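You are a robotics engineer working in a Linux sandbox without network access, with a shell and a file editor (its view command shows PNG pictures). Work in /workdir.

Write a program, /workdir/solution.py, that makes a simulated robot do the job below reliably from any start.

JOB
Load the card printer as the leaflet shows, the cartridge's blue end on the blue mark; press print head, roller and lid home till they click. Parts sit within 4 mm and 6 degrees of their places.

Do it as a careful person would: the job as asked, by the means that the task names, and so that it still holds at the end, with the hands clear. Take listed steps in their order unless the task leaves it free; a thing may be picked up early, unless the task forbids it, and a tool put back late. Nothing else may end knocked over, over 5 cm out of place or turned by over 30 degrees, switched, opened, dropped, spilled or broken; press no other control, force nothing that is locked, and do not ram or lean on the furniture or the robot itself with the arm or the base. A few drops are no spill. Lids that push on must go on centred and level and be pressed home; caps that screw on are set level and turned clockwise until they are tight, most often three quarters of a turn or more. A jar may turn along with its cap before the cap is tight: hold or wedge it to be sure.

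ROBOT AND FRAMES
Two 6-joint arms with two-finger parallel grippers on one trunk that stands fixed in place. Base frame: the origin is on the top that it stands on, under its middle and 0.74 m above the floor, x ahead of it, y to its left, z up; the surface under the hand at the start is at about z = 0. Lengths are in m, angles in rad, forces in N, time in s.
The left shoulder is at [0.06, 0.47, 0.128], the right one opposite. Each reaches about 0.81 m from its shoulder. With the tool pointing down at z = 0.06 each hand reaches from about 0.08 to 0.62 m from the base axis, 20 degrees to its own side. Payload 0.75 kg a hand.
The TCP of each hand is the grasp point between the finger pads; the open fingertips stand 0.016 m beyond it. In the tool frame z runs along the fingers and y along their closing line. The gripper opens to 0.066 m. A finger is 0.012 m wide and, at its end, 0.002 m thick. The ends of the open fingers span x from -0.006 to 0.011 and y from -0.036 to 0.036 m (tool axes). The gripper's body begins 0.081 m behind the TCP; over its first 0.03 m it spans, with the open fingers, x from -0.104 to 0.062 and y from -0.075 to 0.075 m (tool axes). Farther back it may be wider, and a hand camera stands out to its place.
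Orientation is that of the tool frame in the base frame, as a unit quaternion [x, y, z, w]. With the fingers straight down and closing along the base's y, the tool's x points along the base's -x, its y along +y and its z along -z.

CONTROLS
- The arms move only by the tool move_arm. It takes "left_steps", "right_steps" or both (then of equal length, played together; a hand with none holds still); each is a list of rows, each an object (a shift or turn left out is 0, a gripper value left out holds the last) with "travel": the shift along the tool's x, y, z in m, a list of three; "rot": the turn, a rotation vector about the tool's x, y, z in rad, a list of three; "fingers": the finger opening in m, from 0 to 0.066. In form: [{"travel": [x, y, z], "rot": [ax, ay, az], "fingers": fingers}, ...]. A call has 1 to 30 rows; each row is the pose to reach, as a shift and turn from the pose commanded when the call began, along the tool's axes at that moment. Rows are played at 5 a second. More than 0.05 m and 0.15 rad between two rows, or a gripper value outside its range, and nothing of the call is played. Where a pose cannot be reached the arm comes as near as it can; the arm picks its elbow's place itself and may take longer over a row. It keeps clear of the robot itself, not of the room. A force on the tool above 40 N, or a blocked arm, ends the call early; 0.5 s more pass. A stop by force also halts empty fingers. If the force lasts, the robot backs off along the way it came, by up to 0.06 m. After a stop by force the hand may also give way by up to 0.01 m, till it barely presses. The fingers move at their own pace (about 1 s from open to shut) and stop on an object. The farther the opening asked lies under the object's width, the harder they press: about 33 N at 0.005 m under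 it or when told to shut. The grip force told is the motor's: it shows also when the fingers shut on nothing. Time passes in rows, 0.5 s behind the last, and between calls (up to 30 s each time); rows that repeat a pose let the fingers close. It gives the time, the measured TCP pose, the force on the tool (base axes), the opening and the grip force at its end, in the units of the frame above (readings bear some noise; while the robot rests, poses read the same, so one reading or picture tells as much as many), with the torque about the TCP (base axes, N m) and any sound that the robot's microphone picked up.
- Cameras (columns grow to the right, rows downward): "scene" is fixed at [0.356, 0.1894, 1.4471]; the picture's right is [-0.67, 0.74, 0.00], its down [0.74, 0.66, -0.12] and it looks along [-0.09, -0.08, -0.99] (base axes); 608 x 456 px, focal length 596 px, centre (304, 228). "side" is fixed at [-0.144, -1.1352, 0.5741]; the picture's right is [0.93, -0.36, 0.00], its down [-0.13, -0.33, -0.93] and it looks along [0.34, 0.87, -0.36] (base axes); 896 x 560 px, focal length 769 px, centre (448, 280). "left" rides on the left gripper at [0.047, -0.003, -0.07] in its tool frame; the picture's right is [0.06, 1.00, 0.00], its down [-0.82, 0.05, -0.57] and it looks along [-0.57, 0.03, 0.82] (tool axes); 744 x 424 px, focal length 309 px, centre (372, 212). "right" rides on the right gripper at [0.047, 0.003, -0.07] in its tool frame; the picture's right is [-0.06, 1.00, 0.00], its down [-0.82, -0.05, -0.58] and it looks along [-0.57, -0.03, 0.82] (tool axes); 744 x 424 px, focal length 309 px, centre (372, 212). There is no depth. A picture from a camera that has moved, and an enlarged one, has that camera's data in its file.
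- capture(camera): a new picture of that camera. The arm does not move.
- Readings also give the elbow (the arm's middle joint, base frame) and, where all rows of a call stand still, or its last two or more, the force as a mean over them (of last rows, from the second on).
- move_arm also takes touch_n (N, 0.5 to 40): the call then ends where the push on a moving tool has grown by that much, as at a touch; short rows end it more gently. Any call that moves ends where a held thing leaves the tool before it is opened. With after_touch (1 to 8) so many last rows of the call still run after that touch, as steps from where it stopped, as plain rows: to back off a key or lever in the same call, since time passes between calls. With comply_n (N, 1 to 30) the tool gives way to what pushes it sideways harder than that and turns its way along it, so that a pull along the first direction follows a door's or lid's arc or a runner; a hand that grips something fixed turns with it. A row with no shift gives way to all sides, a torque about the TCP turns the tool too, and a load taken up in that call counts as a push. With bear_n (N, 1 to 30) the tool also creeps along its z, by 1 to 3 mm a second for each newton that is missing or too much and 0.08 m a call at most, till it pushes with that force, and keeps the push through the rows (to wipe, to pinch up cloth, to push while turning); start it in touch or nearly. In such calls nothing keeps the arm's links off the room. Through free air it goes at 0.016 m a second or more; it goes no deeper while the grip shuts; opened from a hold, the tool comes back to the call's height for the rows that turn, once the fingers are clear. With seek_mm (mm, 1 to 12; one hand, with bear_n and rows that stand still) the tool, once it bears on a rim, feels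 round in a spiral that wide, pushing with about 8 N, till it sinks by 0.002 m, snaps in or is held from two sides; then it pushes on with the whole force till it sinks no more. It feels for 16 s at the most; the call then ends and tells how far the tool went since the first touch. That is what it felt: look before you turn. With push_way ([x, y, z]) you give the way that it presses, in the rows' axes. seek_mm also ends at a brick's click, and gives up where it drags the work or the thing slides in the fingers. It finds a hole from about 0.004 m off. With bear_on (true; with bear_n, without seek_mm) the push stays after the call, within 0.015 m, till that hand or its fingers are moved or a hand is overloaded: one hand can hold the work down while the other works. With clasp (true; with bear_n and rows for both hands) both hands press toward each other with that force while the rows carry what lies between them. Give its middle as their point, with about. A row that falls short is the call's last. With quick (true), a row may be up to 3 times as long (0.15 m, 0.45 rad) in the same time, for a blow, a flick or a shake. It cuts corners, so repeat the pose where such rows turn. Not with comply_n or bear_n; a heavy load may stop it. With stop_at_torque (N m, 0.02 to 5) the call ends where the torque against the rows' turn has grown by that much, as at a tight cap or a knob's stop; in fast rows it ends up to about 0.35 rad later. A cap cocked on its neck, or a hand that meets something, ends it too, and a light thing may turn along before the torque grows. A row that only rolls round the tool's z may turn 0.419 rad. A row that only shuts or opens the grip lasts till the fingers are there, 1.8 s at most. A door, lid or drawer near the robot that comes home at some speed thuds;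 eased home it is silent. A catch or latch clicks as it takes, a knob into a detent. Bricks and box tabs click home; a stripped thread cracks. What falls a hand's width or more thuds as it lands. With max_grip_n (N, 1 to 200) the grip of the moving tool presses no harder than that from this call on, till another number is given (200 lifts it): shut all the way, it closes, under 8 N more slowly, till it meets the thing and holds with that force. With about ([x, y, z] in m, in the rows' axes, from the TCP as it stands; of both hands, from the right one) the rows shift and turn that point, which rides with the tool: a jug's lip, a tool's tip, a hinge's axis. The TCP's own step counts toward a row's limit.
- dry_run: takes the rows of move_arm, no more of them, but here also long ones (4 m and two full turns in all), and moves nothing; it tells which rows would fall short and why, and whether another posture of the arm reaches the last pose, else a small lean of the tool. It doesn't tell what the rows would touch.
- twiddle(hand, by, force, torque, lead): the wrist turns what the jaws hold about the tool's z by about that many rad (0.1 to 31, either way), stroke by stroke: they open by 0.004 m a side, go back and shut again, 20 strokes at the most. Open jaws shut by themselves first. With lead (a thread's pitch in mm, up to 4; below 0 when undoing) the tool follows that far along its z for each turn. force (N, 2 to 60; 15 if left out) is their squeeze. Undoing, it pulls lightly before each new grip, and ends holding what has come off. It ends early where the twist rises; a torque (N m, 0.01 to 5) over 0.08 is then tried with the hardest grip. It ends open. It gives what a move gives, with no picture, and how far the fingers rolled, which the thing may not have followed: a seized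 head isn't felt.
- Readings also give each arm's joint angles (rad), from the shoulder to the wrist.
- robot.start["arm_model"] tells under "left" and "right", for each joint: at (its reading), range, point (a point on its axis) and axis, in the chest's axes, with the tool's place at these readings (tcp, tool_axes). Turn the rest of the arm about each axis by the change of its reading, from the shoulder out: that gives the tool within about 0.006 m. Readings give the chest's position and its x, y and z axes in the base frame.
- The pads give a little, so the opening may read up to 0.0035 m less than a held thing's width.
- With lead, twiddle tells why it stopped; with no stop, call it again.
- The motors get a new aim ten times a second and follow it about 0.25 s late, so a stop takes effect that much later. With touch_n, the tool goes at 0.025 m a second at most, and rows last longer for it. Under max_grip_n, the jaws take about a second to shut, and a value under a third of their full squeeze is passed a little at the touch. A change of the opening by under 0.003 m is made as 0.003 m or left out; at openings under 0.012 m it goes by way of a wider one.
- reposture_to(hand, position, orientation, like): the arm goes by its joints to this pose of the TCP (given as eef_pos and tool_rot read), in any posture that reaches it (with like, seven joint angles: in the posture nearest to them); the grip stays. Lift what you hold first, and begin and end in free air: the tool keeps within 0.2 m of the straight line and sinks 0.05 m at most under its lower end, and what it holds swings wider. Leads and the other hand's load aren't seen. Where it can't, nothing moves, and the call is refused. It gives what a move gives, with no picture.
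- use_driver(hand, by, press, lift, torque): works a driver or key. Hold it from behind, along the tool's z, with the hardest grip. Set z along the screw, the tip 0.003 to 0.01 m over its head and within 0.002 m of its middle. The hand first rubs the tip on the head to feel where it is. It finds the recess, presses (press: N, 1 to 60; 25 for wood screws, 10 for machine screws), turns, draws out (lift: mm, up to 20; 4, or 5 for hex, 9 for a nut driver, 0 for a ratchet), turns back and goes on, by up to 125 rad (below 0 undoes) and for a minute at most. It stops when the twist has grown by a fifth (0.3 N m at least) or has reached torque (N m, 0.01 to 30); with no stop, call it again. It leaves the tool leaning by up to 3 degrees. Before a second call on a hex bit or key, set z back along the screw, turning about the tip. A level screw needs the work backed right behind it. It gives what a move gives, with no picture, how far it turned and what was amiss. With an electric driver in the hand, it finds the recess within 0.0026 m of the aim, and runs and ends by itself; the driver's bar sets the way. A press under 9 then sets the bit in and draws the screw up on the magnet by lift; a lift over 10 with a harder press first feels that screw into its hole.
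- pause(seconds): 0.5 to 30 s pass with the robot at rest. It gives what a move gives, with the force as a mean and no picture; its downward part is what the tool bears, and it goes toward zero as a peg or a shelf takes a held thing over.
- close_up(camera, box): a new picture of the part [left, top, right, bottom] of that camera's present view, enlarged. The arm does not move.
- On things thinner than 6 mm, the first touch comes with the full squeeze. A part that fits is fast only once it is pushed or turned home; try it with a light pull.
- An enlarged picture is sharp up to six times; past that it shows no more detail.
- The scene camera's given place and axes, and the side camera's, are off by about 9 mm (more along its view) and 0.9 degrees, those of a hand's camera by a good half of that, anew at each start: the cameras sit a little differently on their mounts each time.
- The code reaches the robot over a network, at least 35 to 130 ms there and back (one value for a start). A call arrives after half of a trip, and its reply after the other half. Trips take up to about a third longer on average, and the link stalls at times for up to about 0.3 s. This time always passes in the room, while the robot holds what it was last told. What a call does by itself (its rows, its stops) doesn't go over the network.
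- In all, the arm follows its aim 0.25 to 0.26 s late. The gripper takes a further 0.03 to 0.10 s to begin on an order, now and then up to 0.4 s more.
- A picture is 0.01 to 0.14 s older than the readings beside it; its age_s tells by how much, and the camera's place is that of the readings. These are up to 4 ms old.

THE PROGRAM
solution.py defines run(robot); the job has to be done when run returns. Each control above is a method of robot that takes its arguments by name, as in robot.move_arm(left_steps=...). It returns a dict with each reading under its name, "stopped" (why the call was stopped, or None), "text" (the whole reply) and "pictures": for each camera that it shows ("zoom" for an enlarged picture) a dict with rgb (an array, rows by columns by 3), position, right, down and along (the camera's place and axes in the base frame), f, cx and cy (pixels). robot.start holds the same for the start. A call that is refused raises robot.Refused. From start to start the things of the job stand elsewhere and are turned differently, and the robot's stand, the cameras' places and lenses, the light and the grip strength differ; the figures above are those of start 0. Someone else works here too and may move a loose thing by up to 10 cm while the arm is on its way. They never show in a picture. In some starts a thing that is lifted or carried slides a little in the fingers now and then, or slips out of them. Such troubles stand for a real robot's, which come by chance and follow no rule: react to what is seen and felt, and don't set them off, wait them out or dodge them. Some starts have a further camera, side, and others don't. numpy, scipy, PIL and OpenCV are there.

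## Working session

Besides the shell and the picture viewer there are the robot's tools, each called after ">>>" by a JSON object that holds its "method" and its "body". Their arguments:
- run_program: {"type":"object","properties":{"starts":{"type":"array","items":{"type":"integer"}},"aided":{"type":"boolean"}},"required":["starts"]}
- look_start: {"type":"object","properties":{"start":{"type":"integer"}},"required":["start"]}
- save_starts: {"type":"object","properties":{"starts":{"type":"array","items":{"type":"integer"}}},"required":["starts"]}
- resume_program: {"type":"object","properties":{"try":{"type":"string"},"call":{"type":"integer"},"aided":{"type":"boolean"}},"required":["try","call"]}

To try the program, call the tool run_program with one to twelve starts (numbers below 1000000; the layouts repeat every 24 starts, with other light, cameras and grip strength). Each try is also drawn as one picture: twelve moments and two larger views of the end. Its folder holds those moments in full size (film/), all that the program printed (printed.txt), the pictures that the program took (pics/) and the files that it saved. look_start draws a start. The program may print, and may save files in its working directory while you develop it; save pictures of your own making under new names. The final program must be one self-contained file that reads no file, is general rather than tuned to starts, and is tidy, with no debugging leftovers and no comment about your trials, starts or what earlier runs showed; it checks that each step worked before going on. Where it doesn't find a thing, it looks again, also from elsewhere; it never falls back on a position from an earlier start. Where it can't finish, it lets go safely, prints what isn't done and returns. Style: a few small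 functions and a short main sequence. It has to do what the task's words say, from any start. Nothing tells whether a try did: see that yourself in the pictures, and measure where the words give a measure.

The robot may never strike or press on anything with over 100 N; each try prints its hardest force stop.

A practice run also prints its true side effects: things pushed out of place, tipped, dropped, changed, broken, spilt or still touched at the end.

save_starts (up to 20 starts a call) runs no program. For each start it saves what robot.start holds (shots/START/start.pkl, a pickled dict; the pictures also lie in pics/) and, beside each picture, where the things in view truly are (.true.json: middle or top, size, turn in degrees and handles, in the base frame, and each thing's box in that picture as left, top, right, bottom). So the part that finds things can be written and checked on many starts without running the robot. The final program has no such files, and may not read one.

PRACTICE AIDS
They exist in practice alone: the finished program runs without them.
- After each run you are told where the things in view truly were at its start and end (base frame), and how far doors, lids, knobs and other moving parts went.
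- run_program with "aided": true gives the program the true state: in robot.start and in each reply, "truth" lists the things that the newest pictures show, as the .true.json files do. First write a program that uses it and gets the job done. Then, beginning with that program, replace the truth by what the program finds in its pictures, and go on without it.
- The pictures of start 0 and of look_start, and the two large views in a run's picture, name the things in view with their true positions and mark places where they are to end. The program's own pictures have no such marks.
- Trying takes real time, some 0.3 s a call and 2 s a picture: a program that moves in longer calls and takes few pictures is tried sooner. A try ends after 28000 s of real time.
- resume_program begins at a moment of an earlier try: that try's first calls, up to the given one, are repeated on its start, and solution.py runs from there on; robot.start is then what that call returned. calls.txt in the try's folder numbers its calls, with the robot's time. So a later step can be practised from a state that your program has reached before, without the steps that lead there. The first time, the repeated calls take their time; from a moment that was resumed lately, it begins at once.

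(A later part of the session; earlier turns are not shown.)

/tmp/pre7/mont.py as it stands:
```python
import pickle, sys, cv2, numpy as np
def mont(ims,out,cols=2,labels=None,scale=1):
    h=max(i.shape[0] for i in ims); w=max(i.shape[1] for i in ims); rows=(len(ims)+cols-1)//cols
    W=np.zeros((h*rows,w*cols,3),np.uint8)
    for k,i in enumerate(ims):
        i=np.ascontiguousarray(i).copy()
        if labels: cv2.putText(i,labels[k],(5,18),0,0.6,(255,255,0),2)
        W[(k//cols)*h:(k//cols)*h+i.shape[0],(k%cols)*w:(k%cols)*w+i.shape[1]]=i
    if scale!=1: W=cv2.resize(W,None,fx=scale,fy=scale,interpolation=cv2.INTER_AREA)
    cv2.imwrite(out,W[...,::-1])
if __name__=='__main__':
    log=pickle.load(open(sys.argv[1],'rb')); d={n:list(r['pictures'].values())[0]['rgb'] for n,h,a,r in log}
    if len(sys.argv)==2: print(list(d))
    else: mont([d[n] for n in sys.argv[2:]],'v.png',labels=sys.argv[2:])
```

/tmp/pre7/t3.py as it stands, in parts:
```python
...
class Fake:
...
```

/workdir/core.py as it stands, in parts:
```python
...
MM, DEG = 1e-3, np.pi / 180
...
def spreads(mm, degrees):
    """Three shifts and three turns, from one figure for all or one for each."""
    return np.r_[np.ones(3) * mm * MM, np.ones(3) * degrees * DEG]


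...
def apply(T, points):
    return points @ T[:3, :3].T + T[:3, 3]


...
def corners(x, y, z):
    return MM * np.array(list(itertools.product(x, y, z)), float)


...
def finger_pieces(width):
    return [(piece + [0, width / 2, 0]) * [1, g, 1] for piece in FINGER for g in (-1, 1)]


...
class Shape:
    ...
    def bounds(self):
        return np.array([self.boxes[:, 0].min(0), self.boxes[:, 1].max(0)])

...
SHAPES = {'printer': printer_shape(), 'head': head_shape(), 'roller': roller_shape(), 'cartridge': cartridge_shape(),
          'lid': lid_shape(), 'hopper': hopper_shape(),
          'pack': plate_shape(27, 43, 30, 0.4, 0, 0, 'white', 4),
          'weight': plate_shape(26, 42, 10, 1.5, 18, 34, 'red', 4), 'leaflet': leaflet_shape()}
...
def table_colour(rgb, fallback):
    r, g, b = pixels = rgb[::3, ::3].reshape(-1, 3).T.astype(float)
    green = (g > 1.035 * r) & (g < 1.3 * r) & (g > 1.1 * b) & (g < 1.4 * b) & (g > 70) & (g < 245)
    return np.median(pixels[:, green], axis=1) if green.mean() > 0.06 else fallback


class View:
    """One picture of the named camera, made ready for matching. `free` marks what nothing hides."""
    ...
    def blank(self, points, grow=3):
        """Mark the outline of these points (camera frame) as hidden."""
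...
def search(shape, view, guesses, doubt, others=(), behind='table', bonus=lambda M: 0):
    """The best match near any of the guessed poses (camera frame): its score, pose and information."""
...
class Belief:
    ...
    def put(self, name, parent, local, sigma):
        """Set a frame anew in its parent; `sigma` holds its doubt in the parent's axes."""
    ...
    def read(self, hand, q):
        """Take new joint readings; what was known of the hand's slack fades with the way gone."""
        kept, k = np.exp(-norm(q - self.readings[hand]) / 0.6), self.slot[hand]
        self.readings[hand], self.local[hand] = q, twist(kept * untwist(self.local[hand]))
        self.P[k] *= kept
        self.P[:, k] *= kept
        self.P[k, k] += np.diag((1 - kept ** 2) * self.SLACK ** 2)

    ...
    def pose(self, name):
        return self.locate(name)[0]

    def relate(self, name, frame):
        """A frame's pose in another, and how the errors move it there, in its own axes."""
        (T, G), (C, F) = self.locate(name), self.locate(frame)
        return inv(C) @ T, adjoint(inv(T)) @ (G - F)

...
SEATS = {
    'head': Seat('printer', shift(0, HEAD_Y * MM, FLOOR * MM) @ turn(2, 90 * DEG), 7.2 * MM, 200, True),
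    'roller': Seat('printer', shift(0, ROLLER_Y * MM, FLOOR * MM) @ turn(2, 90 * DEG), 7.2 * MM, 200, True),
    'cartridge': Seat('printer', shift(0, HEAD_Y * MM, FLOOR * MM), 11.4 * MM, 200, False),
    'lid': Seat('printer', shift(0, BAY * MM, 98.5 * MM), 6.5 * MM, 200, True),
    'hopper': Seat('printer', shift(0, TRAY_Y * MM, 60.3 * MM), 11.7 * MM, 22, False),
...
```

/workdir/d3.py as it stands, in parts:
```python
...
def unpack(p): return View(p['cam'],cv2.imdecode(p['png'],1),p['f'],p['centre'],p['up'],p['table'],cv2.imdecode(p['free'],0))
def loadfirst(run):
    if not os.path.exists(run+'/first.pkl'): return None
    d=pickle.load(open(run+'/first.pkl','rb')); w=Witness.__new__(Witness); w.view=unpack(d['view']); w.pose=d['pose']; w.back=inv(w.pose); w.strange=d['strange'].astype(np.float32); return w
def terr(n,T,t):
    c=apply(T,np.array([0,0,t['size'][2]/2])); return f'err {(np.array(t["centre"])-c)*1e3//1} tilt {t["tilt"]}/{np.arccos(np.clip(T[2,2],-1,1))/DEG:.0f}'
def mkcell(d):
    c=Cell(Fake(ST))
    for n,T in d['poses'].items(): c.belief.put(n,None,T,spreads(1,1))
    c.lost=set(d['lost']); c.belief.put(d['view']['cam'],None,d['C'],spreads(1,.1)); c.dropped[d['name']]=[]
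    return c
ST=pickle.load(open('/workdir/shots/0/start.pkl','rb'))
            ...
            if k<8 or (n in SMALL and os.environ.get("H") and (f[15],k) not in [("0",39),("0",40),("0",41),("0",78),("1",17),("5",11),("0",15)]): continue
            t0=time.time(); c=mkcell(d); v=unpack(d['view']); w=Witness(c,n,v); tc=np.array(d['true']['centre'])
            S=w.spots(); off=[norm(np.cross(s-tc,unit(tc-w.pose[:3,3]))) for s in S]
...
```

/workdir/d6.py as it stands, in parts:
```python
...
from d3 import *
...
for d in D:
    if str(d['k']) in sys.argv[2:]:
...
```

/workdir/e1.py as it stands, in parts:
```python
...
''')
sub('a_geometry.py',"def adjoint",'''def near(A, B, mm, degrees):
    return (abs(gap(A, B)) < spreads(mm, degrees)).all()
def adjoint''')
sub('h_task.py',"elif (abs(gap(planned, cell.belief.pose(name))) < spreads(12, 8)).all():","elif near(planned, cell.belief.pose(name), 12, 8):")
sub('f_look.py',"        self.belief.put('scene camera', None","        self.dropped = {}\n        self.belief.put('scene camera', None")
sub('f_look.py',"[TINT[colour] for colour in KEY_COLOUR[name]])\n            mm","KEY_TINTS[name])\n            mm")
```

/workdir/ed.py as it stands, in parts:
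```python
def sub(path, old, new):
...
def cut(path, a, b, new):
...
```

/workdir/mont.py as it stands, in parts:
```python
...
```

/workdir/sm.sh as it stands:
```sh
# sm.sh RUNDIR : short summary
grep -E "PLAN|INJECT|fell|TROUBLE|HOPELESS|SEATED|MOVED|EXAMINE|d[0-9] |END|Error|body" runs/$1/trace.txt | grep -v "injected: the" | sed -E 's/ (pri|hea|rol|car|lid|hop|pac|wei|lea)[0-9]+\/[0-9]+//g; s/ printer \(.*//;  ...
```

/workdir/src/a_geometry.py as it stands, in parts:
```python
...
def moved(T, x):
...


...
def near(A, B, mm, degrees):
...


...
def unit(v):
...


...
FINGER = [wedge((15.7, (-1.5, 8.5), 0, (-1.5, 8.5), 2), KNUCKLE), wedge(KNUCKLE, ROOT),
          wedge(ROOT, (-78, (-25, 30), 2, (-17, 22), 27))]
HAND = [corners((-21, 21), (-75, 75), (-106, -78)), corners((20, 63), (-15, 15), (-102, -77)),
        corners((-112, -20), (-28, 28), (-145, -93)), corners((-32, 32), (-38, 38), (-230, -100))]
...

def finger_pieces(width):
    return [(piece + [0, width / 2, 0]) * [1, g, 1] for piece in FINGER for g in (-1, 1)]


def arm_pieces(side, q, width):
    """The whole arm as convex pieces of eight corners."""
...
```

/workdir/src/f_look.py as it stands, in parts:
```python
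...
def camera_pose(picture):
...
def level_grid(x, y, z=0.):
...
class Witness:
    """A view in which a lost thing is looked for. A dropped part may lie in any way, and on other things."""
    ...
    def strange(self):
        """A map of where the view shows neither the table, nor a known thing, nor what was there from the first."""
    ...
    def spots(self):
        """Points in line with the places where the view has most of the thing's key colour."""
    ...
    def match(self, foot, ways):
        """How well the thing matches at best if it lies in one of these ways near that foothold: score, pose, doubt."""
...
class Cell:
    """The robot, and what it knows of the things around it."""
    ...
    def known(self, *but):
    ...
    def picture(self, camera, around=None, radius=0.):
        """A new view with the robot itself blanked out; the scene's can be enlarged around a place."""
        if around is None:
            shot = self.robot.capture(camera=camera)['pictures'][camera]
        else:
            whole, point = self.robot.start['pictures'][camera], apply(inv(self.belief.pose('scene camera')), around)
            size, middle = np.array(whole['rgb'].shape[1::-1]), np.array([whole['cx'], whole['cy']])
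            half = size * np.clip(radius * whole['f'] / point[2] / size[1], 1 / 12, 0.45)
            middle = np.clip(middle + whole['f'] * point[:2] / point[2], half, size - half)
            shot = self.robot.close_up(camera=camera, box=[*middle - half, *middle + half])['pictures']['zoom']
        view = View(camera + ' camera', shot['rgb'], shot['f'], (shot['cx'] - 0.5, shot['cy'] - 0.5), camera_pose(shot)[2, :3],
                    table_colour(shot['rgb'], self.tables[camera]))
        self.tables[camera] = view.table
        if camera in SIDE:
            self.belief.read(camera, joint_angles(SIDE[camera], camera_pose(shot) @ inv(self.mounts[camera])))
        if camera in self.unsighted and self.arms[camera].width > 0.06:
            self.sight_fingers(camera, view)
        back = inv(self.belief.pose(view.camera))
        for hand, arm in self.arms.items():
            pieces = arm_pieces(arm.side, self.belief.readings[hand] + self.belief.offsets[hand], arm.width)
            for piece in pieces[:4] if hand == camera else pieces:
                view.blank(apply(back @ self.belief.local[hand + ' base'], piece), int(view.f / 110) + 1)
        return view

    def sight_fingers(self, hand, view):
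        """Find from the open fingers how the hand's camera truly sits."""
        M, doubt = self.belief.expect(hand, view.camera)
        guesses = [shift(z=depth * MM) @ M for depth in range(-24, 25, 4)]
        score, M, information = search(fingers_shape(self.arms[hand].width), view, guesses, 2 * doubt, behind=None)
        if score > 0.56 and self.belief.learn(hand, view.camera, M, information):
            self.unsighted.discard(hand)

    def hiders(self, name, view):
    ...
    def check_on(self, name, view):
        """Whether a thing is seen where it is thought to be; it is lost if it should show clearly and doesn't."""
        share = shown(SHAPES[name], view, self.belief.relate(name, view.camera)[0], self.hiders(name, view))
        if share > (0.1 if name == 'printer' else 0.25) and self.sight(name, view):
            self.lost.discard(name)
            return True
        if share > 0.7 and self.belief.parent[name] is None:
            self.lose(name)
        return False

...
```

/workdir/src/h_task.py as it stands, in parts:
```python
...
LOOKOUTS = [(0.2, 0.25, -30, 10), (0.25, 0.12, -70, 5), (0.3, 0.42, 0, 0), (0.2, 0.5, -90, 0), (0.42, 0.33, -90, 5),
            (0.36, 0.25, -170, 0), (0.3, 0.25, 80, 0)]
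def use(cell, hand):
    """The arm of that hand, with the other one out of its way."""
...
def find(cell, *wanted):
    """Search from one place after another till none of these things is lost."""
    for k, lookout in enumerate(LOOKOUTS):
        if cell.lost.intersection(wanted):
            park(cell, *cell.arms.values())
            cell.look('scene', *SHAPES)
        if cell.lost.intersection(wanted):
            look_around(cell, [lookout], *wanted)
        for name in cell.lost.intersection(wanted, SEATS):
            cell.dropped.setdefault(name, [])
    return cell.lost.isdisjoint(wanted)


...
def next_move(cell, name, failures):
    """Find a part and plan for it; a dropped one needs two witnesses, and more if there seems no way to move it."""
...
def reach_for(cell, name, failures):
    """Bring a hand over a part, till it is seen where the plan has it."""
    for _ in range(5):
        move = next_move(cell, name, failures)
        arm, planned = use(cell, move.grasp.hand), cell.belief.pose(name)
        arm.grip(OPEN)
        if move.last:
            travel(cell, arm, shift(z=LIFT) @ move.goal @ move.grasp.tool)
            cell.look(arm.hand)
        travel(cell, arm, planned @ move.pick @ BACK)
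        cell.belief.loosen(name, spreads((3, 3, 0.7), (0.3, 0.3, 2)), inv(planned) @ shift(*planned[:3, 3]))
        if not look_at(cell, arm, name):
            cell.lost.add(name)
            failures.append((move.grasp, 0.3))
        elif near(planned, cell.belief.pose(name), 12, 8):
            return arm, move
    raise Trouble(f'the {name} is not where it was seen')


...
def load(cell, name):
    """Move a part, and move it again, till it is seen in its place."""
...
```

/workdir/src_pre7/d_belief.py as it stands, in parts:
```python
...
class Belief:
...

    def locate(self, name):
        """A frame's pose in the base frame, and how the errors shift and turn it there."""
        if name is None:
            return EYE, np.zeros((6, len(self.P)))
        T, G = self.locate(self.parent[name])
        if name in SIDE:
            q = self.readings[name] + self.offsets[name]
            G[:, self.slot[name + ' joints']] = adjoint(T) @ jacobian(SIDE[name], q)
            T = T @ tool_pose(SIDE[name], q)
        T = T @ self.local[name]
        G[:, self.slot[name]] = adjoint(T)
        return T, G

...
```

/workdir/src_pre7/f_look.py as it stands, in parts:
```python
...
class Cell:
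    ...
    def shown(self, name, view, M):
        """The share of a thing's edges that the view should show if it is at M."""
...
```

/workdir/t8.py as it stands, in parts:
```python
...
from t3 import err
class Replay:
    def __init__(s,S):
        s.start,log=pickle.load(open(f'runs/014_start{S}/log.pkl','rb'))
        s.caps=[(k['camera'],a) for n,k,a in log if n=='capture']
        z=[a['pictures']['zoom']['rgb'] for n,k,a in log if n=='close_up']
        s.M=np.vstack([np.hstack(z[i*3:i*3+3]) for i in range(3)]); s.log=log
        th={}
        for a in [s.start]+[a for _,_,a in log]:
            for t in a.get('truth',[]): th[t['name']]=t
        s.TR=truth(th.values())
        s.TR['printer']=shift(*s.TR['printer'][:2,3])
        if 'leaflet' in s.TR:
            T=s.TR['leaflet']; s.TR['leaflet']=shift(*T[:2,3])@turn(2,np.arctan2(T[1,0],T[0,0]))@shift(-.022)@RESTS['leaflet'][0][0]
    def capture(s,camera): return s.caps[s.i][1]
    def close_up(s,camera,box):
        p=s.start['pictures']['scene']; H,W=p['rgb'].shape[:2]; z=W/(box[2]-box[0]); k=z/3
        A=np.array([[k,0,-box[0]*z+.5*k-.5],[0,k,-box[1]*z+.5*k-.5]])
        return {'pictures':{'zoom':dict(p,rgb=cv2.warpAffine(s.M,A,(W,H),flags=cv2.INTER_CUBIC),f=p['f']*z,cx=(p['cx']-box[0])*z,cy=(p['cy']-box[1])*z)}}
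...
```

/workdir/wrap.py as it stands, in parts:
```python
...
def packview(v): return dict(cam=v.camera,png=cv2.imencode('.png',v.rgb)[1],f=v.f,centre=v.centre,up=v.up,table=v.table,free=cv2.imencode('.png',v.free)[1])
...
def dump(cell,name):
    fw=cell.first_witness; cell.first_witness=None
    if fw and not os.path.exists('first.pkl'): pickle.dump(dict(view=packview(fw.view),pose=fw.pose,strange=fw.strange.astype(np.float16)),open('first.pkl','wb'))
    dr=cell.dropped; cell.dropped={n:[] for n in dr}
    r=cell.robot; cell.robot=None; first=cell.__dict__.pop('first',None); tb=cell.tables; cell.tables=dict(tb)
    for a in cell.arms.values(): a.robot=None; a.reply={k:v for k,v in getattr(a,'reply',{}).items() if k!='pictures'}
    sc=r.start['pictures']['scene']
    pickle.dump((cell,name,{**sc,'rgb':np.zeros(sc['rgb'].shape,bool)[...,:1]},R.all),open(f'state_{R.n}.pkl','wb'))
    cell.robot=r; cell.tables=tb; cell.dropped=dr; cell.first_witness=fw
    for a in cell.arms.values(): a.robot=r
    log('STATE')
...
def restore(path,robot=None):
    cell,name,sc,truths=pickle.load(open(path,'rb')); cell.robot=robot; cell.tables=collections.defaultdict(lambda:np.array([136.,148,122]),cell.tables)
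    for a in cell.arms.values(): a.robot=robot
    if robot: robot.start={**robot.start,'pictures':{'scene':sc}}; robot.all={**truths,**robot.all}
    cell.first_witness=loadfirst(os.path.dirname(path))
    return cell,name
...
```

```bash
cd /workdir && export OMP_NUM_THREADS=1 && python - <<'E'
from ed import *
sub('h_task.py','''        for name in cell.lost.intersection(wanted, SEATS):
            cell.dropped.setdefault(name, [])
    return''','''        for name in cell.lost.intersection(wanted, SEATS):
            if name in cell.known() or k > 3:
                cell.dropped.setdefault(name, [])
    return''')
s=open('wrap.py').read()
s=s.replace("""    fw=cell.first_witness; cell.first_witness=None
    if fw and not os.path.exists('first.pkl'): pickle.dump(dict(view=packview(fw.view),pose=fw.pose,strange=fw.strange.astype(np.float16)),open('first.pkl','wb'))
""","""    fw=cell.overview,cell.clutter; cell.overview=cell.clutter=None
    if not os.path.exists('first.pkl'): pickle.dump(dict(view=packview(fw[0]),pose=cell.belief.pose('scene camera'),clutter=fw[1].astype(np.float16)),open('first.pkl','wb'))
""").replace("cell.first_witness=fw","cell.overview,cell.clutter=fw").replace("cell.first_witness=loadfirst(os.path.dirname(path))","loadfirst(cell,os.path.dirname(path))")
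open('wrap.py','w').write(s)
s=open('d3.py').read()
i=s.index('def loadfirst'); j=s.index('def terr')
s=s[:i]+"""def loadfirst(c,run):
    if not os.path.exists(run+'/first.pkl'): return None
    d=pickle.load(open(run+'/first.pkl','rb')); c.overview=unpack(d['view']); c.clutter=d.get('clutter',np.zeros(c.overview.free.shape)).astype(np.float32); return d['pose']
"""+s[j:]
s=s.replace("def mkcell(d):\n    c=Cell(Fake(ST))\n","def mkcell(d,run=''):\n    c=Cell(Fake(ST)); P=loadfirst(c,run)\n    if P is not None: c.belief.put('scene camera',None,P,spreads(1,.1))\n").replace("c=mkcell(d);","c=mkcell(d,os.path.dirname(f));")
open('d3.py','w').write(s)
s=open('d6.py').read().replace("c=mkcell(d);","c=mkcell(d,'runs/'+sys.argv[1]);"); open('d6.py','w').write(s)
s=open('t8.py').read().replace("class Replay:\n","class Replay:\n    i=2\n"); open('t8.py','w').write(s)
E
grep -n "class Fake" -A6 *.py | head -20; grep -n "def a_pic" -A4 wrap.py; ls runs/025_start26/pics | head -20; for s in 24 25 27 28 29; do echo == $s; sh sm.sh 025_start$s 0 9999 150 | grep -v SEATED; done
```

```text
h5.py:4:class FakeBelief:
h5.py-5-    def __init__(s,h): s.h=h
h5.py-6-    def relate(s,a,b): return s.h['M']@inv(s.h['local']),None
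h5.py-7-    def pose(s,a): return s.h['hand']
h5.py-8-    def learn(s,n,c,M,I,*a,**k): s.M=M; return True
h5.py-9-    def put(s,*a): pass
h5.py-10-    def loosen(s,*a): pass
h5.py:11:class FakeArm: hand='left'
h5.py-12-def replay(C):
h5.py-13-    cell=Cell.__new__(Cell); arm=FakeArm(); arm.hold=C[0]['hold0']; arm.slips=None; out=[]
h5.py-14-    cell.known=lambda *a:[]; cell.lost=set()
h5.py-15-    for h in C:
h5.py-16-        cell.belief=FakeBelief(h); t=time.time()
h5.py-17-        cell.sight_load(h['name'],arm,hview(h)); ok=hasattr(cell.belief,'M')
--
t3.py:3:class Fake:
t3.py-4-    def __init__(s,st): s.start=st; s.pic=None
t3.py-5-    def capture(s,camera): return {'pictures':s.pic or s.start['pictures']}
t3.py-6-def alltruth(s):
t3.py-7-    import glob; seen={}
40:def a_pic(v,c,*a,**k):
41-    global C; C=c
42-    if not hasattr(c,'first'): c.first=v
43-def b_look(c,*a,**k):
44-    if hasattr(c,'first'): del c.first
000_left.json
000_left.png
000_right.json
000_right.png
000_scene.json
000_scene.png
000_side.json
000_side.png
001_left.json
001_left.png
002_right.json
002_right.png
006_scene.json
006_scene.png
007_zoom.json
007_zoom.png
008_zoom.json
008_zoom.png
010_zoom.json
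010_zoom.png
== 24
[29] PLAN head left 60  lean 0>0 (0.43 0.10) > (0.41 0.48) tilt 90
[53] PLAN head left 28  lean 50>40 (0.41 0.48) > (0.41 0.48) tilt 0
[76] PLAN head left 12  lean 0>0 (0.41 0.48) > seat
[108] PLAN roller left 28  lean 0>0 (0.55 0.32) > (0.49 0.44) tilt 90
[134] PLAN roller left 28  lean 50>40 (0.49 0.44) > (0.49 0.44) tilt 0
[158] PLAN roller left 28  lean 10>10 (0.49 0.44) > seat
[190] PLAN cartridge left 12  lean 0>0 (0.35 0.27) > seat
[217] PLAN lid right 12  lean 20>20 (0.32 -0.34) > seat
[254] PLAN hopper right 3  lean 0>0 (0.16 -0.16) > seat
[287] PLAN pack left 54  lean 10>10 (0.26 0.38) > (0.13 0.08) tilt 0
[311] PLAN pack right 54  lean 0>0 (0.13 0.08) > seat
[345] PLAN weight left 36  lean 10>10 (0.12 0.23) > (0.13 -0.08) tilt 0
[369] PLAN weight right 12  lean 0>0 (0.13 -0.08) > seat
[382] TROUBLE in follow : the right arm was stopped: stopped in row 5 (right hand): the held thing left the tool; the commanded pose is now the measur
[384]   fell weight thought (0.131 -0.082 0.000) true ([0.13, -0.085, 0.017], 150.0, 0)
[389]  look100 scene ?wei93d0 
[389] EXAMINE
[393]  look101 right ?wei87d1  err (-0 -4 0) tilt 0/0
[393] PLAN weight right 36  lean 10>10 (0.13 -0.08) > seat
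[398]  look103 right ?wei89d2  err (-1 -2 0) tilt 0/0
[425] END real 1253s
== 25
[30] PLAN head left 28  lean 30>60 (0.17 0.13) > (0.49 0.44) tilt 0
[53] PLAN head left 28  lean 10>10 (0.49 0.44) > seat
[86] PLAN roller right 28  lean 10>10 (0.16 -0.04) > (0.29 -0.44) tilt 90
[112] PLAN roller right 28  lean 40>50 (0.29 -0.44) > (0.29 -0.36) tilt 0
[137] PLAN roller right 28  lean 10>10 (0.29 -0.36) > seat
[165] PLAN cartridge left 34  lean 10>10 (0.41 0.23) > seat
[197] PLAN lid right 12  lean 20>20 (0.49 -0.39) > seat
[231] PLAN hopper right 3  lean 0>0 (0.19 -0.20) > seat
[262]  look69 scene ?pac84d0 
[262] EXAMINE
[266]  look70 left ?pac75d1  err (0 -1 -0) tilt 0/0
[266] PLAN pack left 54  lean 10>10 (0.17 0.27) > (0.17 -0.00) tilt 0
[268]  look71 left ?pac82d2  err (1 0 -0) tilt 0/0
[287] PLAN pack right 54  lean 0>1 (0.17 -0.00) > seat
[315] PLAN weight left 36  lean 0>0 (0.32 0.39) > (0.17 -0.00) tilt 0
[339] PLAN weight right 36  lean 0>0 (0.17 0.00) > seat
[371] END real 1099s
== 27
[30] PLAN head left 28  lean 50>40 (0.18 0.33) > (0.13 0.20) tilt 0
[52] PLAN head left 12  lean 0>0 (0.13 0.20) > seat
[83] PLAN roller left 28  lean 50>40 (0.60 0.44) > (0.33 0.48) tilt 0
[109] PLAN roller left 28  lean 10>10 (0.33 0.48) > seat
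[141] PLAN cartridge left 34  lean 0>0 (0.56 0.35) > seat
[173] PLAN lid right 12  lean 40>40 (0.45 -0.34) > (0.13 0.20) tilt 0
[198] PLAN lid left 12  lean 10>10 (0.13 0.20) > seat
[237] PLAN hopper right 3  lean 0>0 (0.12 -0.07) > seat
[263] PLAN pack left 54  lean 0>0 (0.39 0.31) > (0.17 -0.00) tilt 0
[287] PLAN pack right 54  lean 0>0 (0.17 -0.00) > seat
[324] PLAN weight left 36 SKEW lean 16>10 (0.49 0.12) > (0.17 -0.00) tilt 0
[349] PLAN weight right 12  lean 10>10 (0.17 -0.00) > seat
[384] END real 1065s
== 28
[29] PLAN head left 29  lean 0>0 (0.17 0.15) > (0.53 0.48) tilt 90
[31]   MOVED weight 87 mm
[53] PLAN head left 28  lean 50>40 (0.53 0.48) > (0.53 0.48) tilt 0
[76] PLAN head left 12  lean 10>10 (0.53 0.48) > seat
[110] PLAN roller right 28  lean 0>0 (0.13 0.03) > (0.53 -0.40) tilt 90
[135] PLAN roller right 28  lean 50>40 (0.53 -0.40) > (0.53 -0.40) tilt 0
[161] PLAN roller right 28  lean 0>0 (0.53 -0.40) > seat
[198]  look49 scene ?car81d0 ?wei90d0 
[198] EXAMINE
[201]  look50 left lid!39/11 ?car75d1  err (1 3 -0) tilt 0/0
[201] PLAN cartridge left 12  lean 10>10 (0.53 0.22) > seat
[206]  look52 left ?car75d2  err (1 2 -0) tilt 0/0
[228] PLAN lid right 12  lean 20>20 (0.38 -0.47) > seat
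[265] PLAN hopper right 3  lean 0>0 (0.13 -0.12) > seat
[292] PLAN pack left 54  lean 10>10 (0.38 0.41) > (0.13 -0.08) tilt 0
[318] PLAN pack right 54  lean 0>0 (0.13 -0.08) > seat
[351] EXAMINE
[355]  look94 left ?wei87d1  err (2 4 0) tilt 0/0
[355] PLAN weight left 36  lean 20>20 (0.32 0.15) > (0.13 -0.08) tilt 0
[357]  look95 left ?wei86d2  err (0 3 0) tilt 0/0
[376] PLAN weight right 12  lean 0>0 (0.13 -0.08) > seat
[410] END real 1478s
== 29
[29] PLAN head left 29  lean 0>0 (0.18 -0.02) > (0.13 0.24) tilt 90
[52] PLAN head left 28  lean 37>54 (0.13 0.23) > (0.37 0.48) tilt 16
[75]  look17 left ?hea58d0 ?hea24d0 ?hea12d0  err (-4 4 0) tilt 0/0
[75] EXAMINE
[79]  look18 left ?hea64d1 ?hea34d1 ?hea24d1  err (-5 5 1) tilt 0/0
[79] PLAN head left 28  lean 10>10 (0.37 0.47) > seat
[85]  look20 left ?hea69d2  err (-5 4 1) tilt 0/0
[113] PLAN roller left 28  lean 0>0 (0.17 0.15) > (0.37 0.48) tilt 90
[137] PLAN roller left 28  lean 50>40 (0.37 0.48) > (0.13 -0.04) tilt 0
[162] PLAN roller right 28  lean 10>10 (0.13 -0.04) > seat
[199]  look49 scene ?car78d0 
[199] EXAMINE
[203]  look50 left ?car71d1  err (-2 5 0) tilt 0/0
[203] PLAN cartridge left 34  lean 20>20 (0.30 0.19) > seat
[208]  look52 left ?car75d2  err (-2 4 -0) tilt 0/0
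[232] PLAN lid right 12  lean 20>20 (0.27 -0.40) > seat
[272] PLAN hopper right 3  lean 0>0 (0.17 -0.17) > seat
[301] PLAN pack left 54  lean 10>10 (0.26 0.33) > (0.17 -0.00) tilt 0
[326] PLAN pack right 54  lean 0>2 (0.17 -0.00) > seat
[358] PLAN weight left 12  lean 0>0 (0.40 0.27) > (0.17 -0.00) tilt 0
[383] PLAN weight right 12  lean 0>1 (0.17 -0.00) > seat
[416] END real 1518s
```

```bash
cd /workdir && for s in 24 25 26 27 28 29; do echo == $s; grep -E "look[0-9]+ .*[a-z]{3}![0-9]" runs/025_start$s/trace.txt | sed -E 's/ (pri|hea|rol|car|lid|hop|pac|wei|lea)[0-9]+\/[0-9]+//g; s/ inhand.*//' | cut -c1-100; done
```

```text
== 24
[123]  look30 left H:rol pac!39/1 
[233]  look60 right H:lid65/0 hop!36/0 
== 25
[102]  look24 right H:rol lea!29/3 
[240]  look62 right pac!14/2 
[245]  look63 right H:hop43/3 pac!20/7 
== 26
[60]  look14 left H:hea hop!30/5 
[67]  look15 left lid!33/2 hop!26/2 ?hea67  err (-1 -2 0) tilt 0/0
[71]  look16 left hop!30/2 
[209]  look54 right H:lid64/1 hop!14/1 
== 27
== 28
[32]  look6 left wei!13/1  err (4 -0 0) tilt 90/90
[40]  look8 left H:hea wei!12/5 
[79]  look18 left wei!16/1 
[95]  look22 left H:hea wei!15/0 
[110]  look27 left wei!15/0 
[138]  look34 right car!4/1 lid!39/1  err (4 6 -0) tilt 90/90
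[141]  look35 right car!5/1 
[147]  look36 right H:rol car!3/4 
[201]  look50 left lid!39/11 ?car75d1  err (1 3 -0) tilt 0/0
[255]  look66 right H:lid58/0 hop!17/0 
[257]  look67 right H:lid60/1 hop!16/1 
== 29
[40]  look8 left H:hea hop!39/3 
[125]  look30 left H:rol pri!28/1 
[141]  look34 left car!37/1 hop!26/1  err (-5 4 0) tilt 90/90
[144]  look35 left car!34/3 
```

```bash
cd /workdir && python - <<'E'
import cv2,sys
from mont import mont
L=[(25,62),(28,34),(28,66),(29,34),(29,30),(28,50)]
mont([cv2.imread(f'runs/025_start{s}/o{n:03d}.jpg')[...,::-1] for s,n in L],'v.png',2,[str(x) for x in L])
E
```

```text
(no output)
```

View /workdir/v.png

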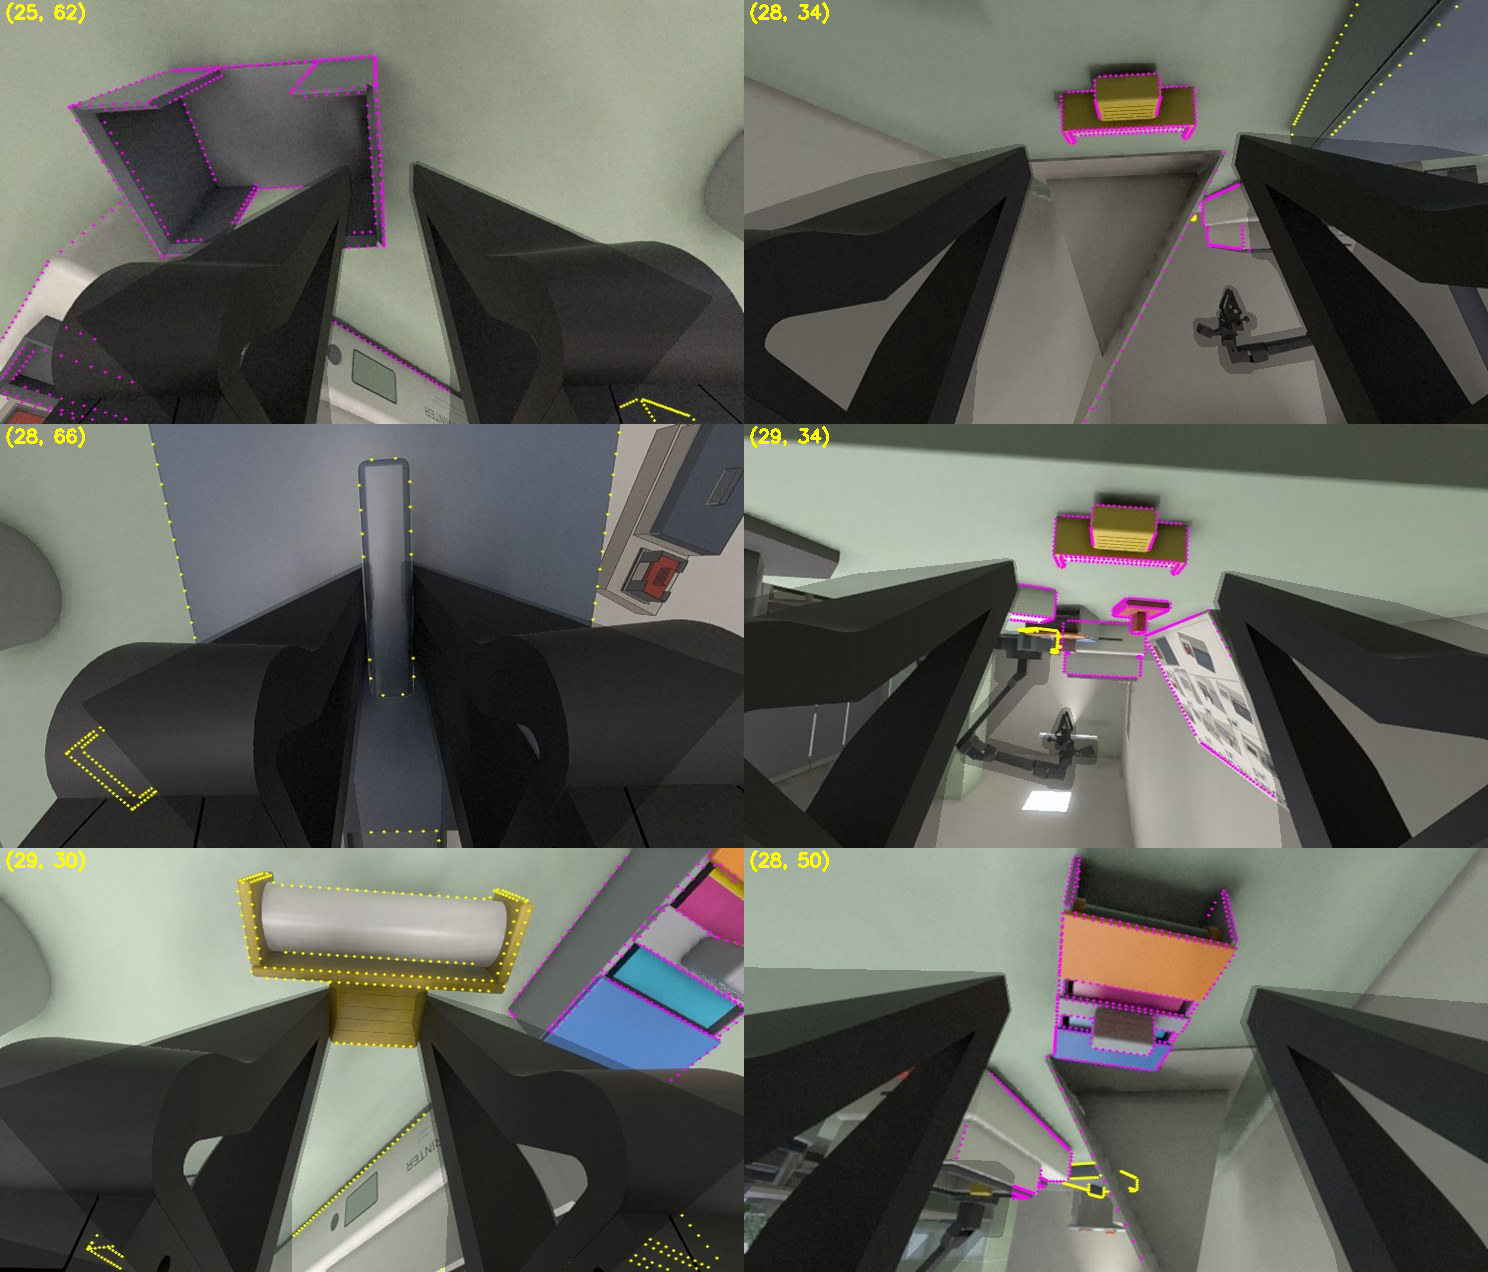

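```bash
cd /workdir && export OMP_NUM_THREADS=1 && cat > t12.py <<'E'
from dev import *
import glob,re
ims=[];L=[]
for S,want in ((25,(3,12,28)),(28,(30,54,66))):
    calls=open(f'runs/025_start{S}/trace.txt').read().split('\n'); w=66; got=set()
    for l in calls:
        m=re.search(r'grip \d+ -> ([\d.]+)',l)
        if m: w=float(m[1])
        m=re.match(r'\[(\d+)\]  look\d+ (left|right)',l)
        if m:
            k=min(want,key=lambda x:abs(x-w))
            if abs(k-w)<2.5 and k not in got:
                f=glob.glob(f'runs/025_start{S}/pics/{int(m[1]):03d}_{m[2]}.png')
                if not f: continue
                got.add(k); rgb=cv2.imread(f[0])[...,::-1]; j=json.load(open(f[0][:-3]+'json')); 
                st=sorted(glob.glob(f'runs/025_start{S}/state_*.pkl'))[0]; cell=pickle.load(open(st,'rb'))[0]
                v=View('x',np.ascontiguousarray(rgb),j['f'],(j['cx']-.5,j['cy']-.5),None,np.array([136.,148,122]))
                M=cell.belief.relate(m[2],m[2]+' camera')[0]
                for p in finger_pieces(w*MM)[:4]: v.blank(apply(M,p),3)
                a=v.free.copy()
                for g in (-1,1): v.blank(apply(M,(corners((-25,24),(14,36),(-80,-42))+[0,w*MM/2,0])*[1,g,1]),3)
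                im=(255*(rgb/255.)**.5).astype(np.uint8).copy()
                for mk,col in ((a,(255,255,0)),(v.free,(255,0,255))): cv2.drawContours(im,cv2.findContours(mk,cv2.RETR_LIST,cv2.CHAIN_APPROX_NONE)[0],-1,col,1)
                ims.append(im); L.append(str(w))
mont(ims,'v.png',2,L)
E
python t12.py
```

```text
(no output)
```

View /workdir/v.png

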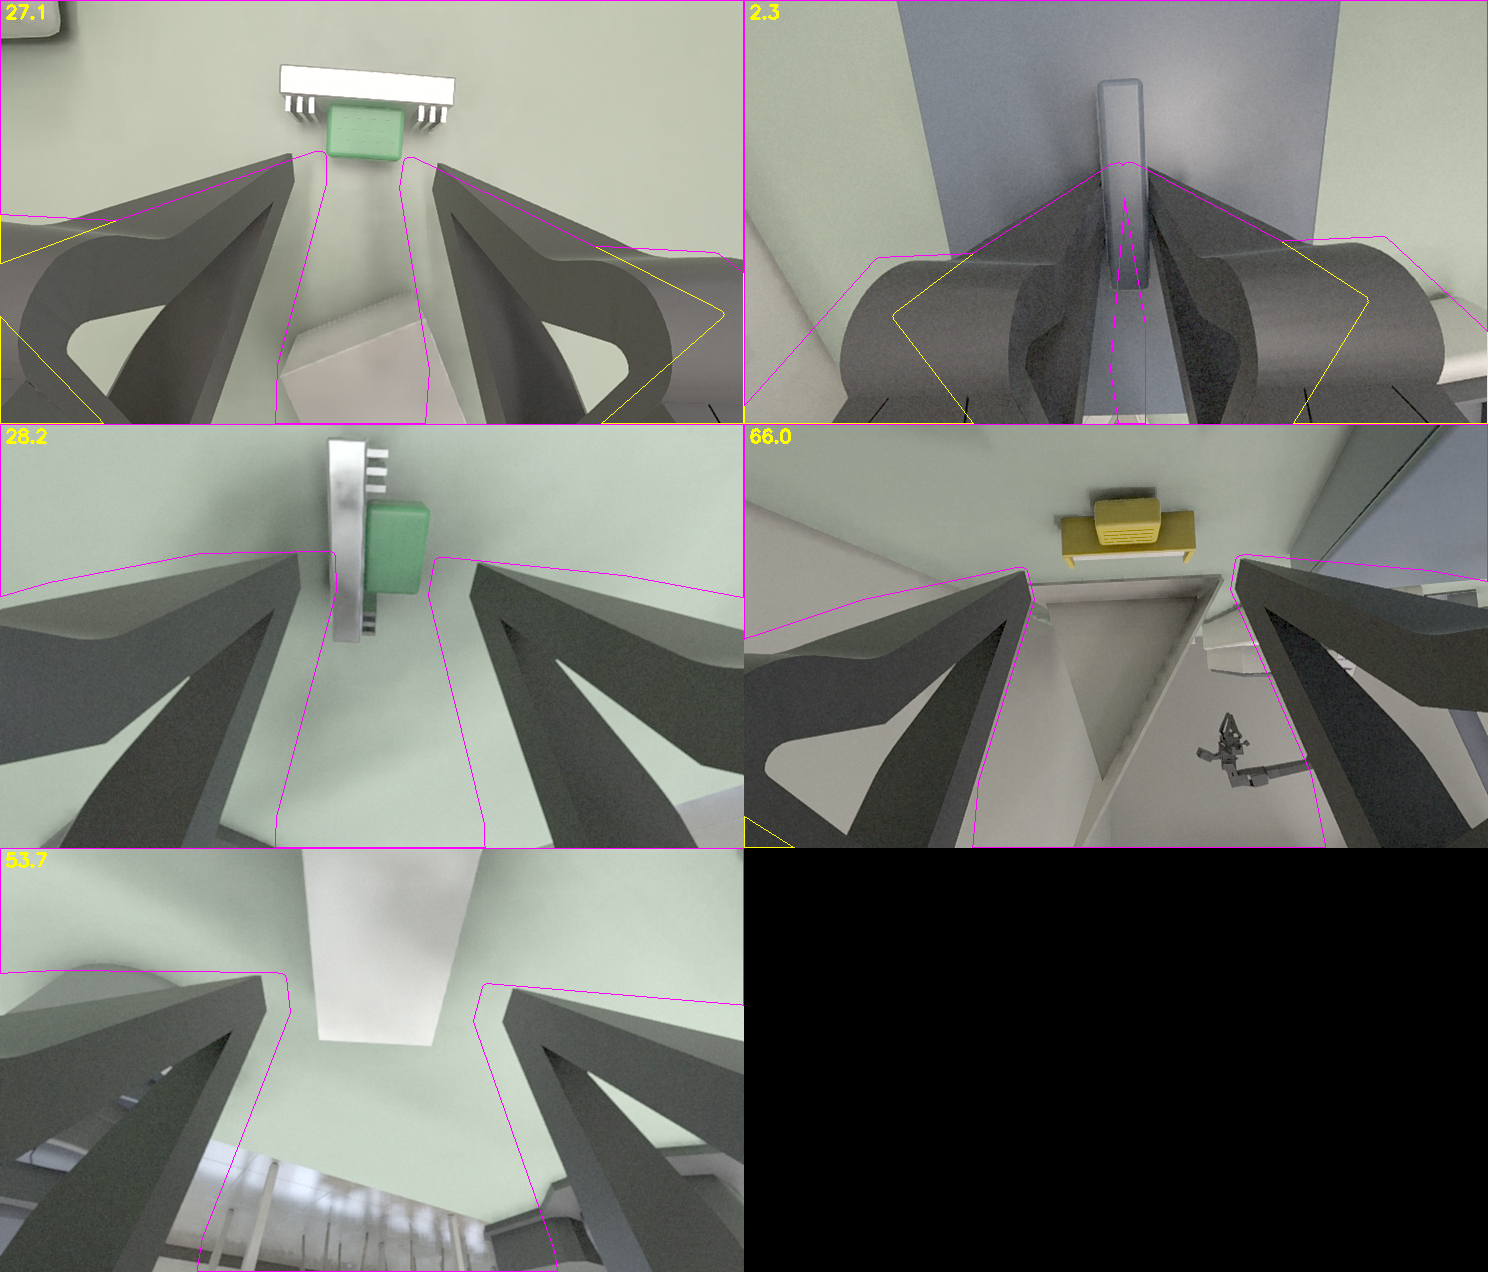

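```bash
cd /workdir && export OMP_NUM_THREADS=1 && python - <<'E'
from ed import *
sub('a_geometry.py','''def finger_pieces(width):
    return [(piece + [0, width / 2, 0]) * [1, g, 1] for piece in FINGER for g in (-1, 1)]''','''def finger_pieces(width, pieces=FINGER):
    return [(piece + [0, width / 2, 0]) * [1, g, 1] for piece in pieces for g in (-1, 1)]''')
sub('a_geometry.py','''HAND = [corners''','''FINGER_IN_VIEW = FINGER[:2] + [corners((-25, 24), (14, 36), (-80, -42))]
HAND = [corners''')
cut('f_look.py','''        back = inv(self.belief.pose(view.camera))
        for hand, arm in self.arms.items():''','''    def sight_fingers''','''        self.blank_robot(camera, view)
        return view

    def blank_robot(self, camera, view):
        belief = self.belief
        for hand, arm in self.arms.items():
            if hand == camera:
                frame, pieces = hand, finger_pieces(arm.width, FINGER_IN_VIEW)
            else:
                frame, pieces = hand + ' base', arm_pieces(arm.side, belief.angles(hand), arm.width)
            for piece in pieces:
                view.blank(apply(belief.relate(frame, view.camera)[0], piece), int(view.f / 110) + 1)

''')
sub('d_belief.py','''    def locate(self, name):''','''    def angles(self, hand):
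        return self.readings[hand] + self.offsets[hand]

    def locate(self, name):''')
sub('d_belief.py',"q = self.readings[name] + self.offsets[name]","q = self.angles(name)")
sub('f_look.py','''        share = shown(SHAPES[name], view, self.belief.relate(name, view.camera)[0], self.hiders(name, view))
''','''        M = self.belief.relate(name, view.camera)[0]
        share, from_above = shown(SHAPES[name], view, M, self.hiders(name, view)), view.up @ unit(M[:3, 3]) < -0.4
''')
sub('f_look.py',"if share > 0.7 and self.belief.parent[name] is None:","if share > 0.7 and from_above and self.belief.parent[name] is None:")
sub('h_task.py','''    """Search from one place after another till none of these things is lost."""
    for k, lookout in enumerate(LOOKOUTS):
        if cell.lost.intersection(wanted):
''','''    """Search from one place after another till none of these things is lost; for others, look once from above."""
    for k, lookout in enumerate(LOOKOUTS):
        if cell.lost.intersection(wanted if k else SHAPES):
''')
sub('h_task.py','''    """Bring a hand over a part, till it is seen where the plan has it."""
    for _ in range(5):
        move = next_move(cell, name, failures)
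        arm, planned = use(cell, move.grasp.hand), cell.belief.pose(name)
''','''    """Bring a hand over a part, till it is seen where the plan has it and nothing else has been moved."""
    for attempt in range(5):
        move = next_move(cell, name, failures)
        arm, planned, lost = use(cell, move.grasp.hand), cell.belief.pose(name), set(cell.lost)
''')
sub('h_task.py',"elif near(planned, cell.belief.pose(name), 12, 8):","elif near(planned, cell.belief.pose(name), 12, 8) and (cell.lost <= lost or attempt > 1):")
E
cat > t13.py <<'E'
# replay the first scene look of a run from its pictures: t13.py RUNDIR
from t8 import *
import glob
def pic(f):
    j=json.load(open(f[:-3]+'json')); j['rgb']=np.ascontiguousarray(cv2.imread(f)[...,::-1]); return j
for run in sys.argv[1:]:
    cell=pickle.load(open(sorted(glob.glob(f'runs/{run}/state_*.pkl'),key=lambda f:int(f.split('_')[-1][:-4]))[0],'rb'))[0]
    f=sorted(glob.glob(f'runs/{run}/pics/*_scene.png')); p0,p=pic(f[0]),pic(f[1])
    mk=lambda p:View('scene camera',p['rgb'],p['f'],(p['cx']-.5,p['cy']-.5),camera_pose(p)[2,:3],table_colour(p['rgb'],None))
    cell.overview=mk(p0); cell.clutter=np.zeros(p['rgb'].shape[:2]); v=mk(p); cell.blank_robot('scene',v)
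    o=''
    for n in SEATS:
        cell.lost=set(SEATS); cell.dropped={}; w=Witness(cell,n,v); S=w.spots(); t=apply(cell.belief.pose(n),SHAPES[n].bounds().mean(0))
        d=[norm(s[:2]-t[:2]) for s in S]; o+=f' {n[:3]}#{np.argmin(d)}/{len(S)}' if S and min(d)<.04 else f' {n[:3]} MISS/{len(S)}'
    print(run,w.top.ravel(),cell.belief.pose('printer')[:2,3],o)
E
python t13.py 025_start2{4,5,6,7,8,9} 024_start3{0,1,2,4}
```

```text
025_start24 [-0.11 -0.51  0.72  0.61] [ 0.3  -0.01]  hea#0/1 rol#0/1 car#1/2 lid#0/2 hop#0/3 pac#0/3 wei#0/1
025_start25 [-0.06 -0.68  0.72  0.55] [ 0.35 -0.07]  hea#0/1 rol#0/1 car#0/2 lid#0/3 hop#0/3 pac#0/3 wei#0/1
025_start26 [-0.06 -0.62  0.72  0.61] [ 0.36 -0.01]  hea#0/1 rol#0/1 car MISS/2 lid#0/3 hop MISS/3 pac#0/3 wei#0/1Traceback (most recent call last):
  File "/workdir/t13.py", line 10, in <module>
    cell.overview=mk(p0); cell.clutter=np.zeros(p['rgb'].shape[:2]); v=mk(p); cell.blank_robot('scene',v)
                  ~~^^^^
  File "/workdir/t13.py", line 9, in <lambda>
    mk=lambda p:View('scene camera',p['rgb'],p['f'],(p['cx']-.5,p['cy']-.5),camera_pose(p)[2,:3],table_colour(p['rgb'],None))
                ~~~~^^^^^^^^^^^^^^^^^^^^^^^^^^^^^^^^^^^^^^^^^^^^^^^^^^^^^^^^^^^^^^^^^^^^^^^^^^^^^^^^^^^^^^^^^^^^^^^^^^^^^^^^^
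  File "/workdir/core.py", line 422, in __init__
    gains = np.array([0.87, 1, 0.89]) * table[1] / table
                                        ~~~~~^^^
TypeError: 'NoneType' object is not subscriptable
```

```bash
cd /workdir && export OMP_NUM_THREADS=1 && cat > t14.py <<'E'
from dev import *
import glob
# table colour per camera in all start pictures that are on disk
rows=[]
for d in sorted(glob.glob('runs/02[345]_start*'))+sorted(glob.glob('shots/*')):
    o=''
    for cam in ('scene','left','right'):
        f=sorted(glob.glob(f'{d}/pics/*_{cam}.png'))
        if not f: continue
        j=json.load(open(f[0][:-3]+'json')); rgb=cv2.imread(f[0])[...,::-1]
        g=level_grid(np.arange(0,.6,.01),np.arange(-.5,.5,.01)).reshape(-1,3); p=apply(inv(camera_pose(j)),g); uv=(np.array([j['cx'],j['cy']])+j['f']*p[:,:2]/p[:,2:]).astype(int)
        k=(p[:,2]>0)&(uv>=0).all(1)&(uv<rgb.shape[1::-1]).all(1); px=rgb[uv[k,1],uv[k,0]].astype(float); px=px[px[:,1]>70]; m=np.median(px,0)
        t=table_colour(rgb,None)
        o+=f' | {m[1]:3.0f} {np.median(px[:,1]/px[:,0]):.2f} {np.median(px[:,1]/px[:,2]):.2f} '+('NONE         ' if t is None else f'{t[1]:3.0f} {t[1]/t[0]:.2f} {t[1]/t[2]:.2f}')
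    print(d[-11:].ljust(11),o)
E
python t14.py
```

```text
/023_start2  | 159 1.08 1.18 159 1.09 1.20 | 140 1.16 1.16 130 1.16 1.16 | 135 1.07 1.11 150 1.09 1.23
024_start30  | 145 1.05 1.24 148 1.06 1.26 | 134 1.05 1.25 134 1.06 1.26 | 141 1.04 1.16 149 1.06 1.25
024_start31  | 162 1.06 1.22 153 1.07 1.25 | 161 1.07 1.25 152 1.09 1.29 | 144 1.03 1.25 142 1.04 1.29
024_start32  | 140 1.02 1.19 133 1.05 1.24 | 141 1.12 1.16 140 1.13 1.17 | 123 1.06 1.08 131 1.07 1.20
024_start34  | 156 1.09 1.19 157 1.09 1.20 | 127 1.06 1.23 129 1.07 1.23 | 117 1.10 1.21 123 1.09 1.23
025_start24  | 163 1.05 1.17 174 1.07 1.18 | 126 1.04 1.18 128 1.06 1.20 | 144 1.07 1.15 149 1.08 1.22
025_start25  | 134 1.05 1.20 135 1.05 1.24 | 121 1.04 1.24 124 1.05 1.25 | 125 1.05 1.18 128 1.07 1.22
025_start26  | 147 1.03 1.20 142 1.04 1.22 | 132 1.08 1.22 134 1.09 1.23 | 139 1.08 1.09 148 1.09 1.20
025_start27  | 165 0.99 1.19 NONE          | 122 1.00 1.21 NONE          | 112 1.07 1.14 130 1.07 1.18
025_start28  | 140 1.14 1.12 138 1.15 1.15 | 124 1.14 1.18 124 1.13 1.17 | 109 1.07 1.17 106 1.09 1.19
025_start29  | 159 1.10 1.13 159 1.10 1.14 | 155 1.09 1.13 157 1.10 1.15 | 180 1.10 1.14 163 1.10 1.16
shots/0      | 145 1.14 1.15 145 1.14 1.18 | 123 1.07 1.24 125 1.08 1.26 | 145 1.08 1.10 155 1.10 1.22
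shots/1      | 163 1.02 1.17 166 1.04 1.19 | 174 1.06 1.23 175 1.07 1.24 | 152 0.95 1.16 NONE         
shots/10     | 151 1.03 1.19 138 1.05 1.22 | 143 1.10 1.19 149 1.11 1.21 | 130 1.10 1.18 138 1.10 1.20
shots/11     | 130 1.11 1.15 131 1.12 1.17 | 142 1.12 1.20 143 1.13 1.20 | 146 1.10 1.13 150 1.11 1.16
shots/2      | 159 1.08 1.18 159 1.09 1.20 | 140 1.16 1.16 130 1.16 1.16 | 135 1.07 1.11 150 1.09 1.23
shots/3      | 150 1.04 1.22 148 1.05 1.24 | 146 1.06 1.26 153 1.06 1.27 | 147 1.07 1.20 151 1.08 1.22
shots/4      | 132 1.06 1.19 132 1.06 1.23 | 130 1.11 1.16 131 1.12 1.17 | 142 1.15 1.03 146 1.19 1.13
shots/5      | 156 1.04 1.20 151 1.05 1.23 | 183 1.01 1.18 195 1.07 1.25 | 147 1.04 1.23 133 1.06 1.25
shots/6      | 127 1.05 1.19 127 1.06 1.21 | 122 1.11 1.20 122 1.12 1.22 | 123 1.03 1.13 114 1.05 1.27
shots/7      | 155 1.09 1.15 152 1.09 1.17 | 124 1.09 1.17 127 1.10 1.20 | 132 1.09 1.17 133 1.10 1.20
shots/8      | 147 1.11 1.13 150 1.12 1.16 | 145 1.10 1.20 145 1.11 1.22 | 142 1.12 1.07 144 1.13 1.18
shots/9      | 146 1.07 1.17 148 1.07 1.20 | 138 1.06 1.22 141 1.08 1.24 | 141 1.09 1.09 152 1.09 1.21/workdir/t14.py:14: RuntimeWarning: divide by zero encountered in divide
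  o+=f' | {m[1]:3.0f} {np.median(px[:,1]/px[:,0]):.2f} {np.median(px[:,1]/px[:,2]):.2f} '+('NONE         ' if t is None else f'{t[1]:3.0f} {t[1]/t[0]:.2f} {t[1]/t[2]:.2f}')
```

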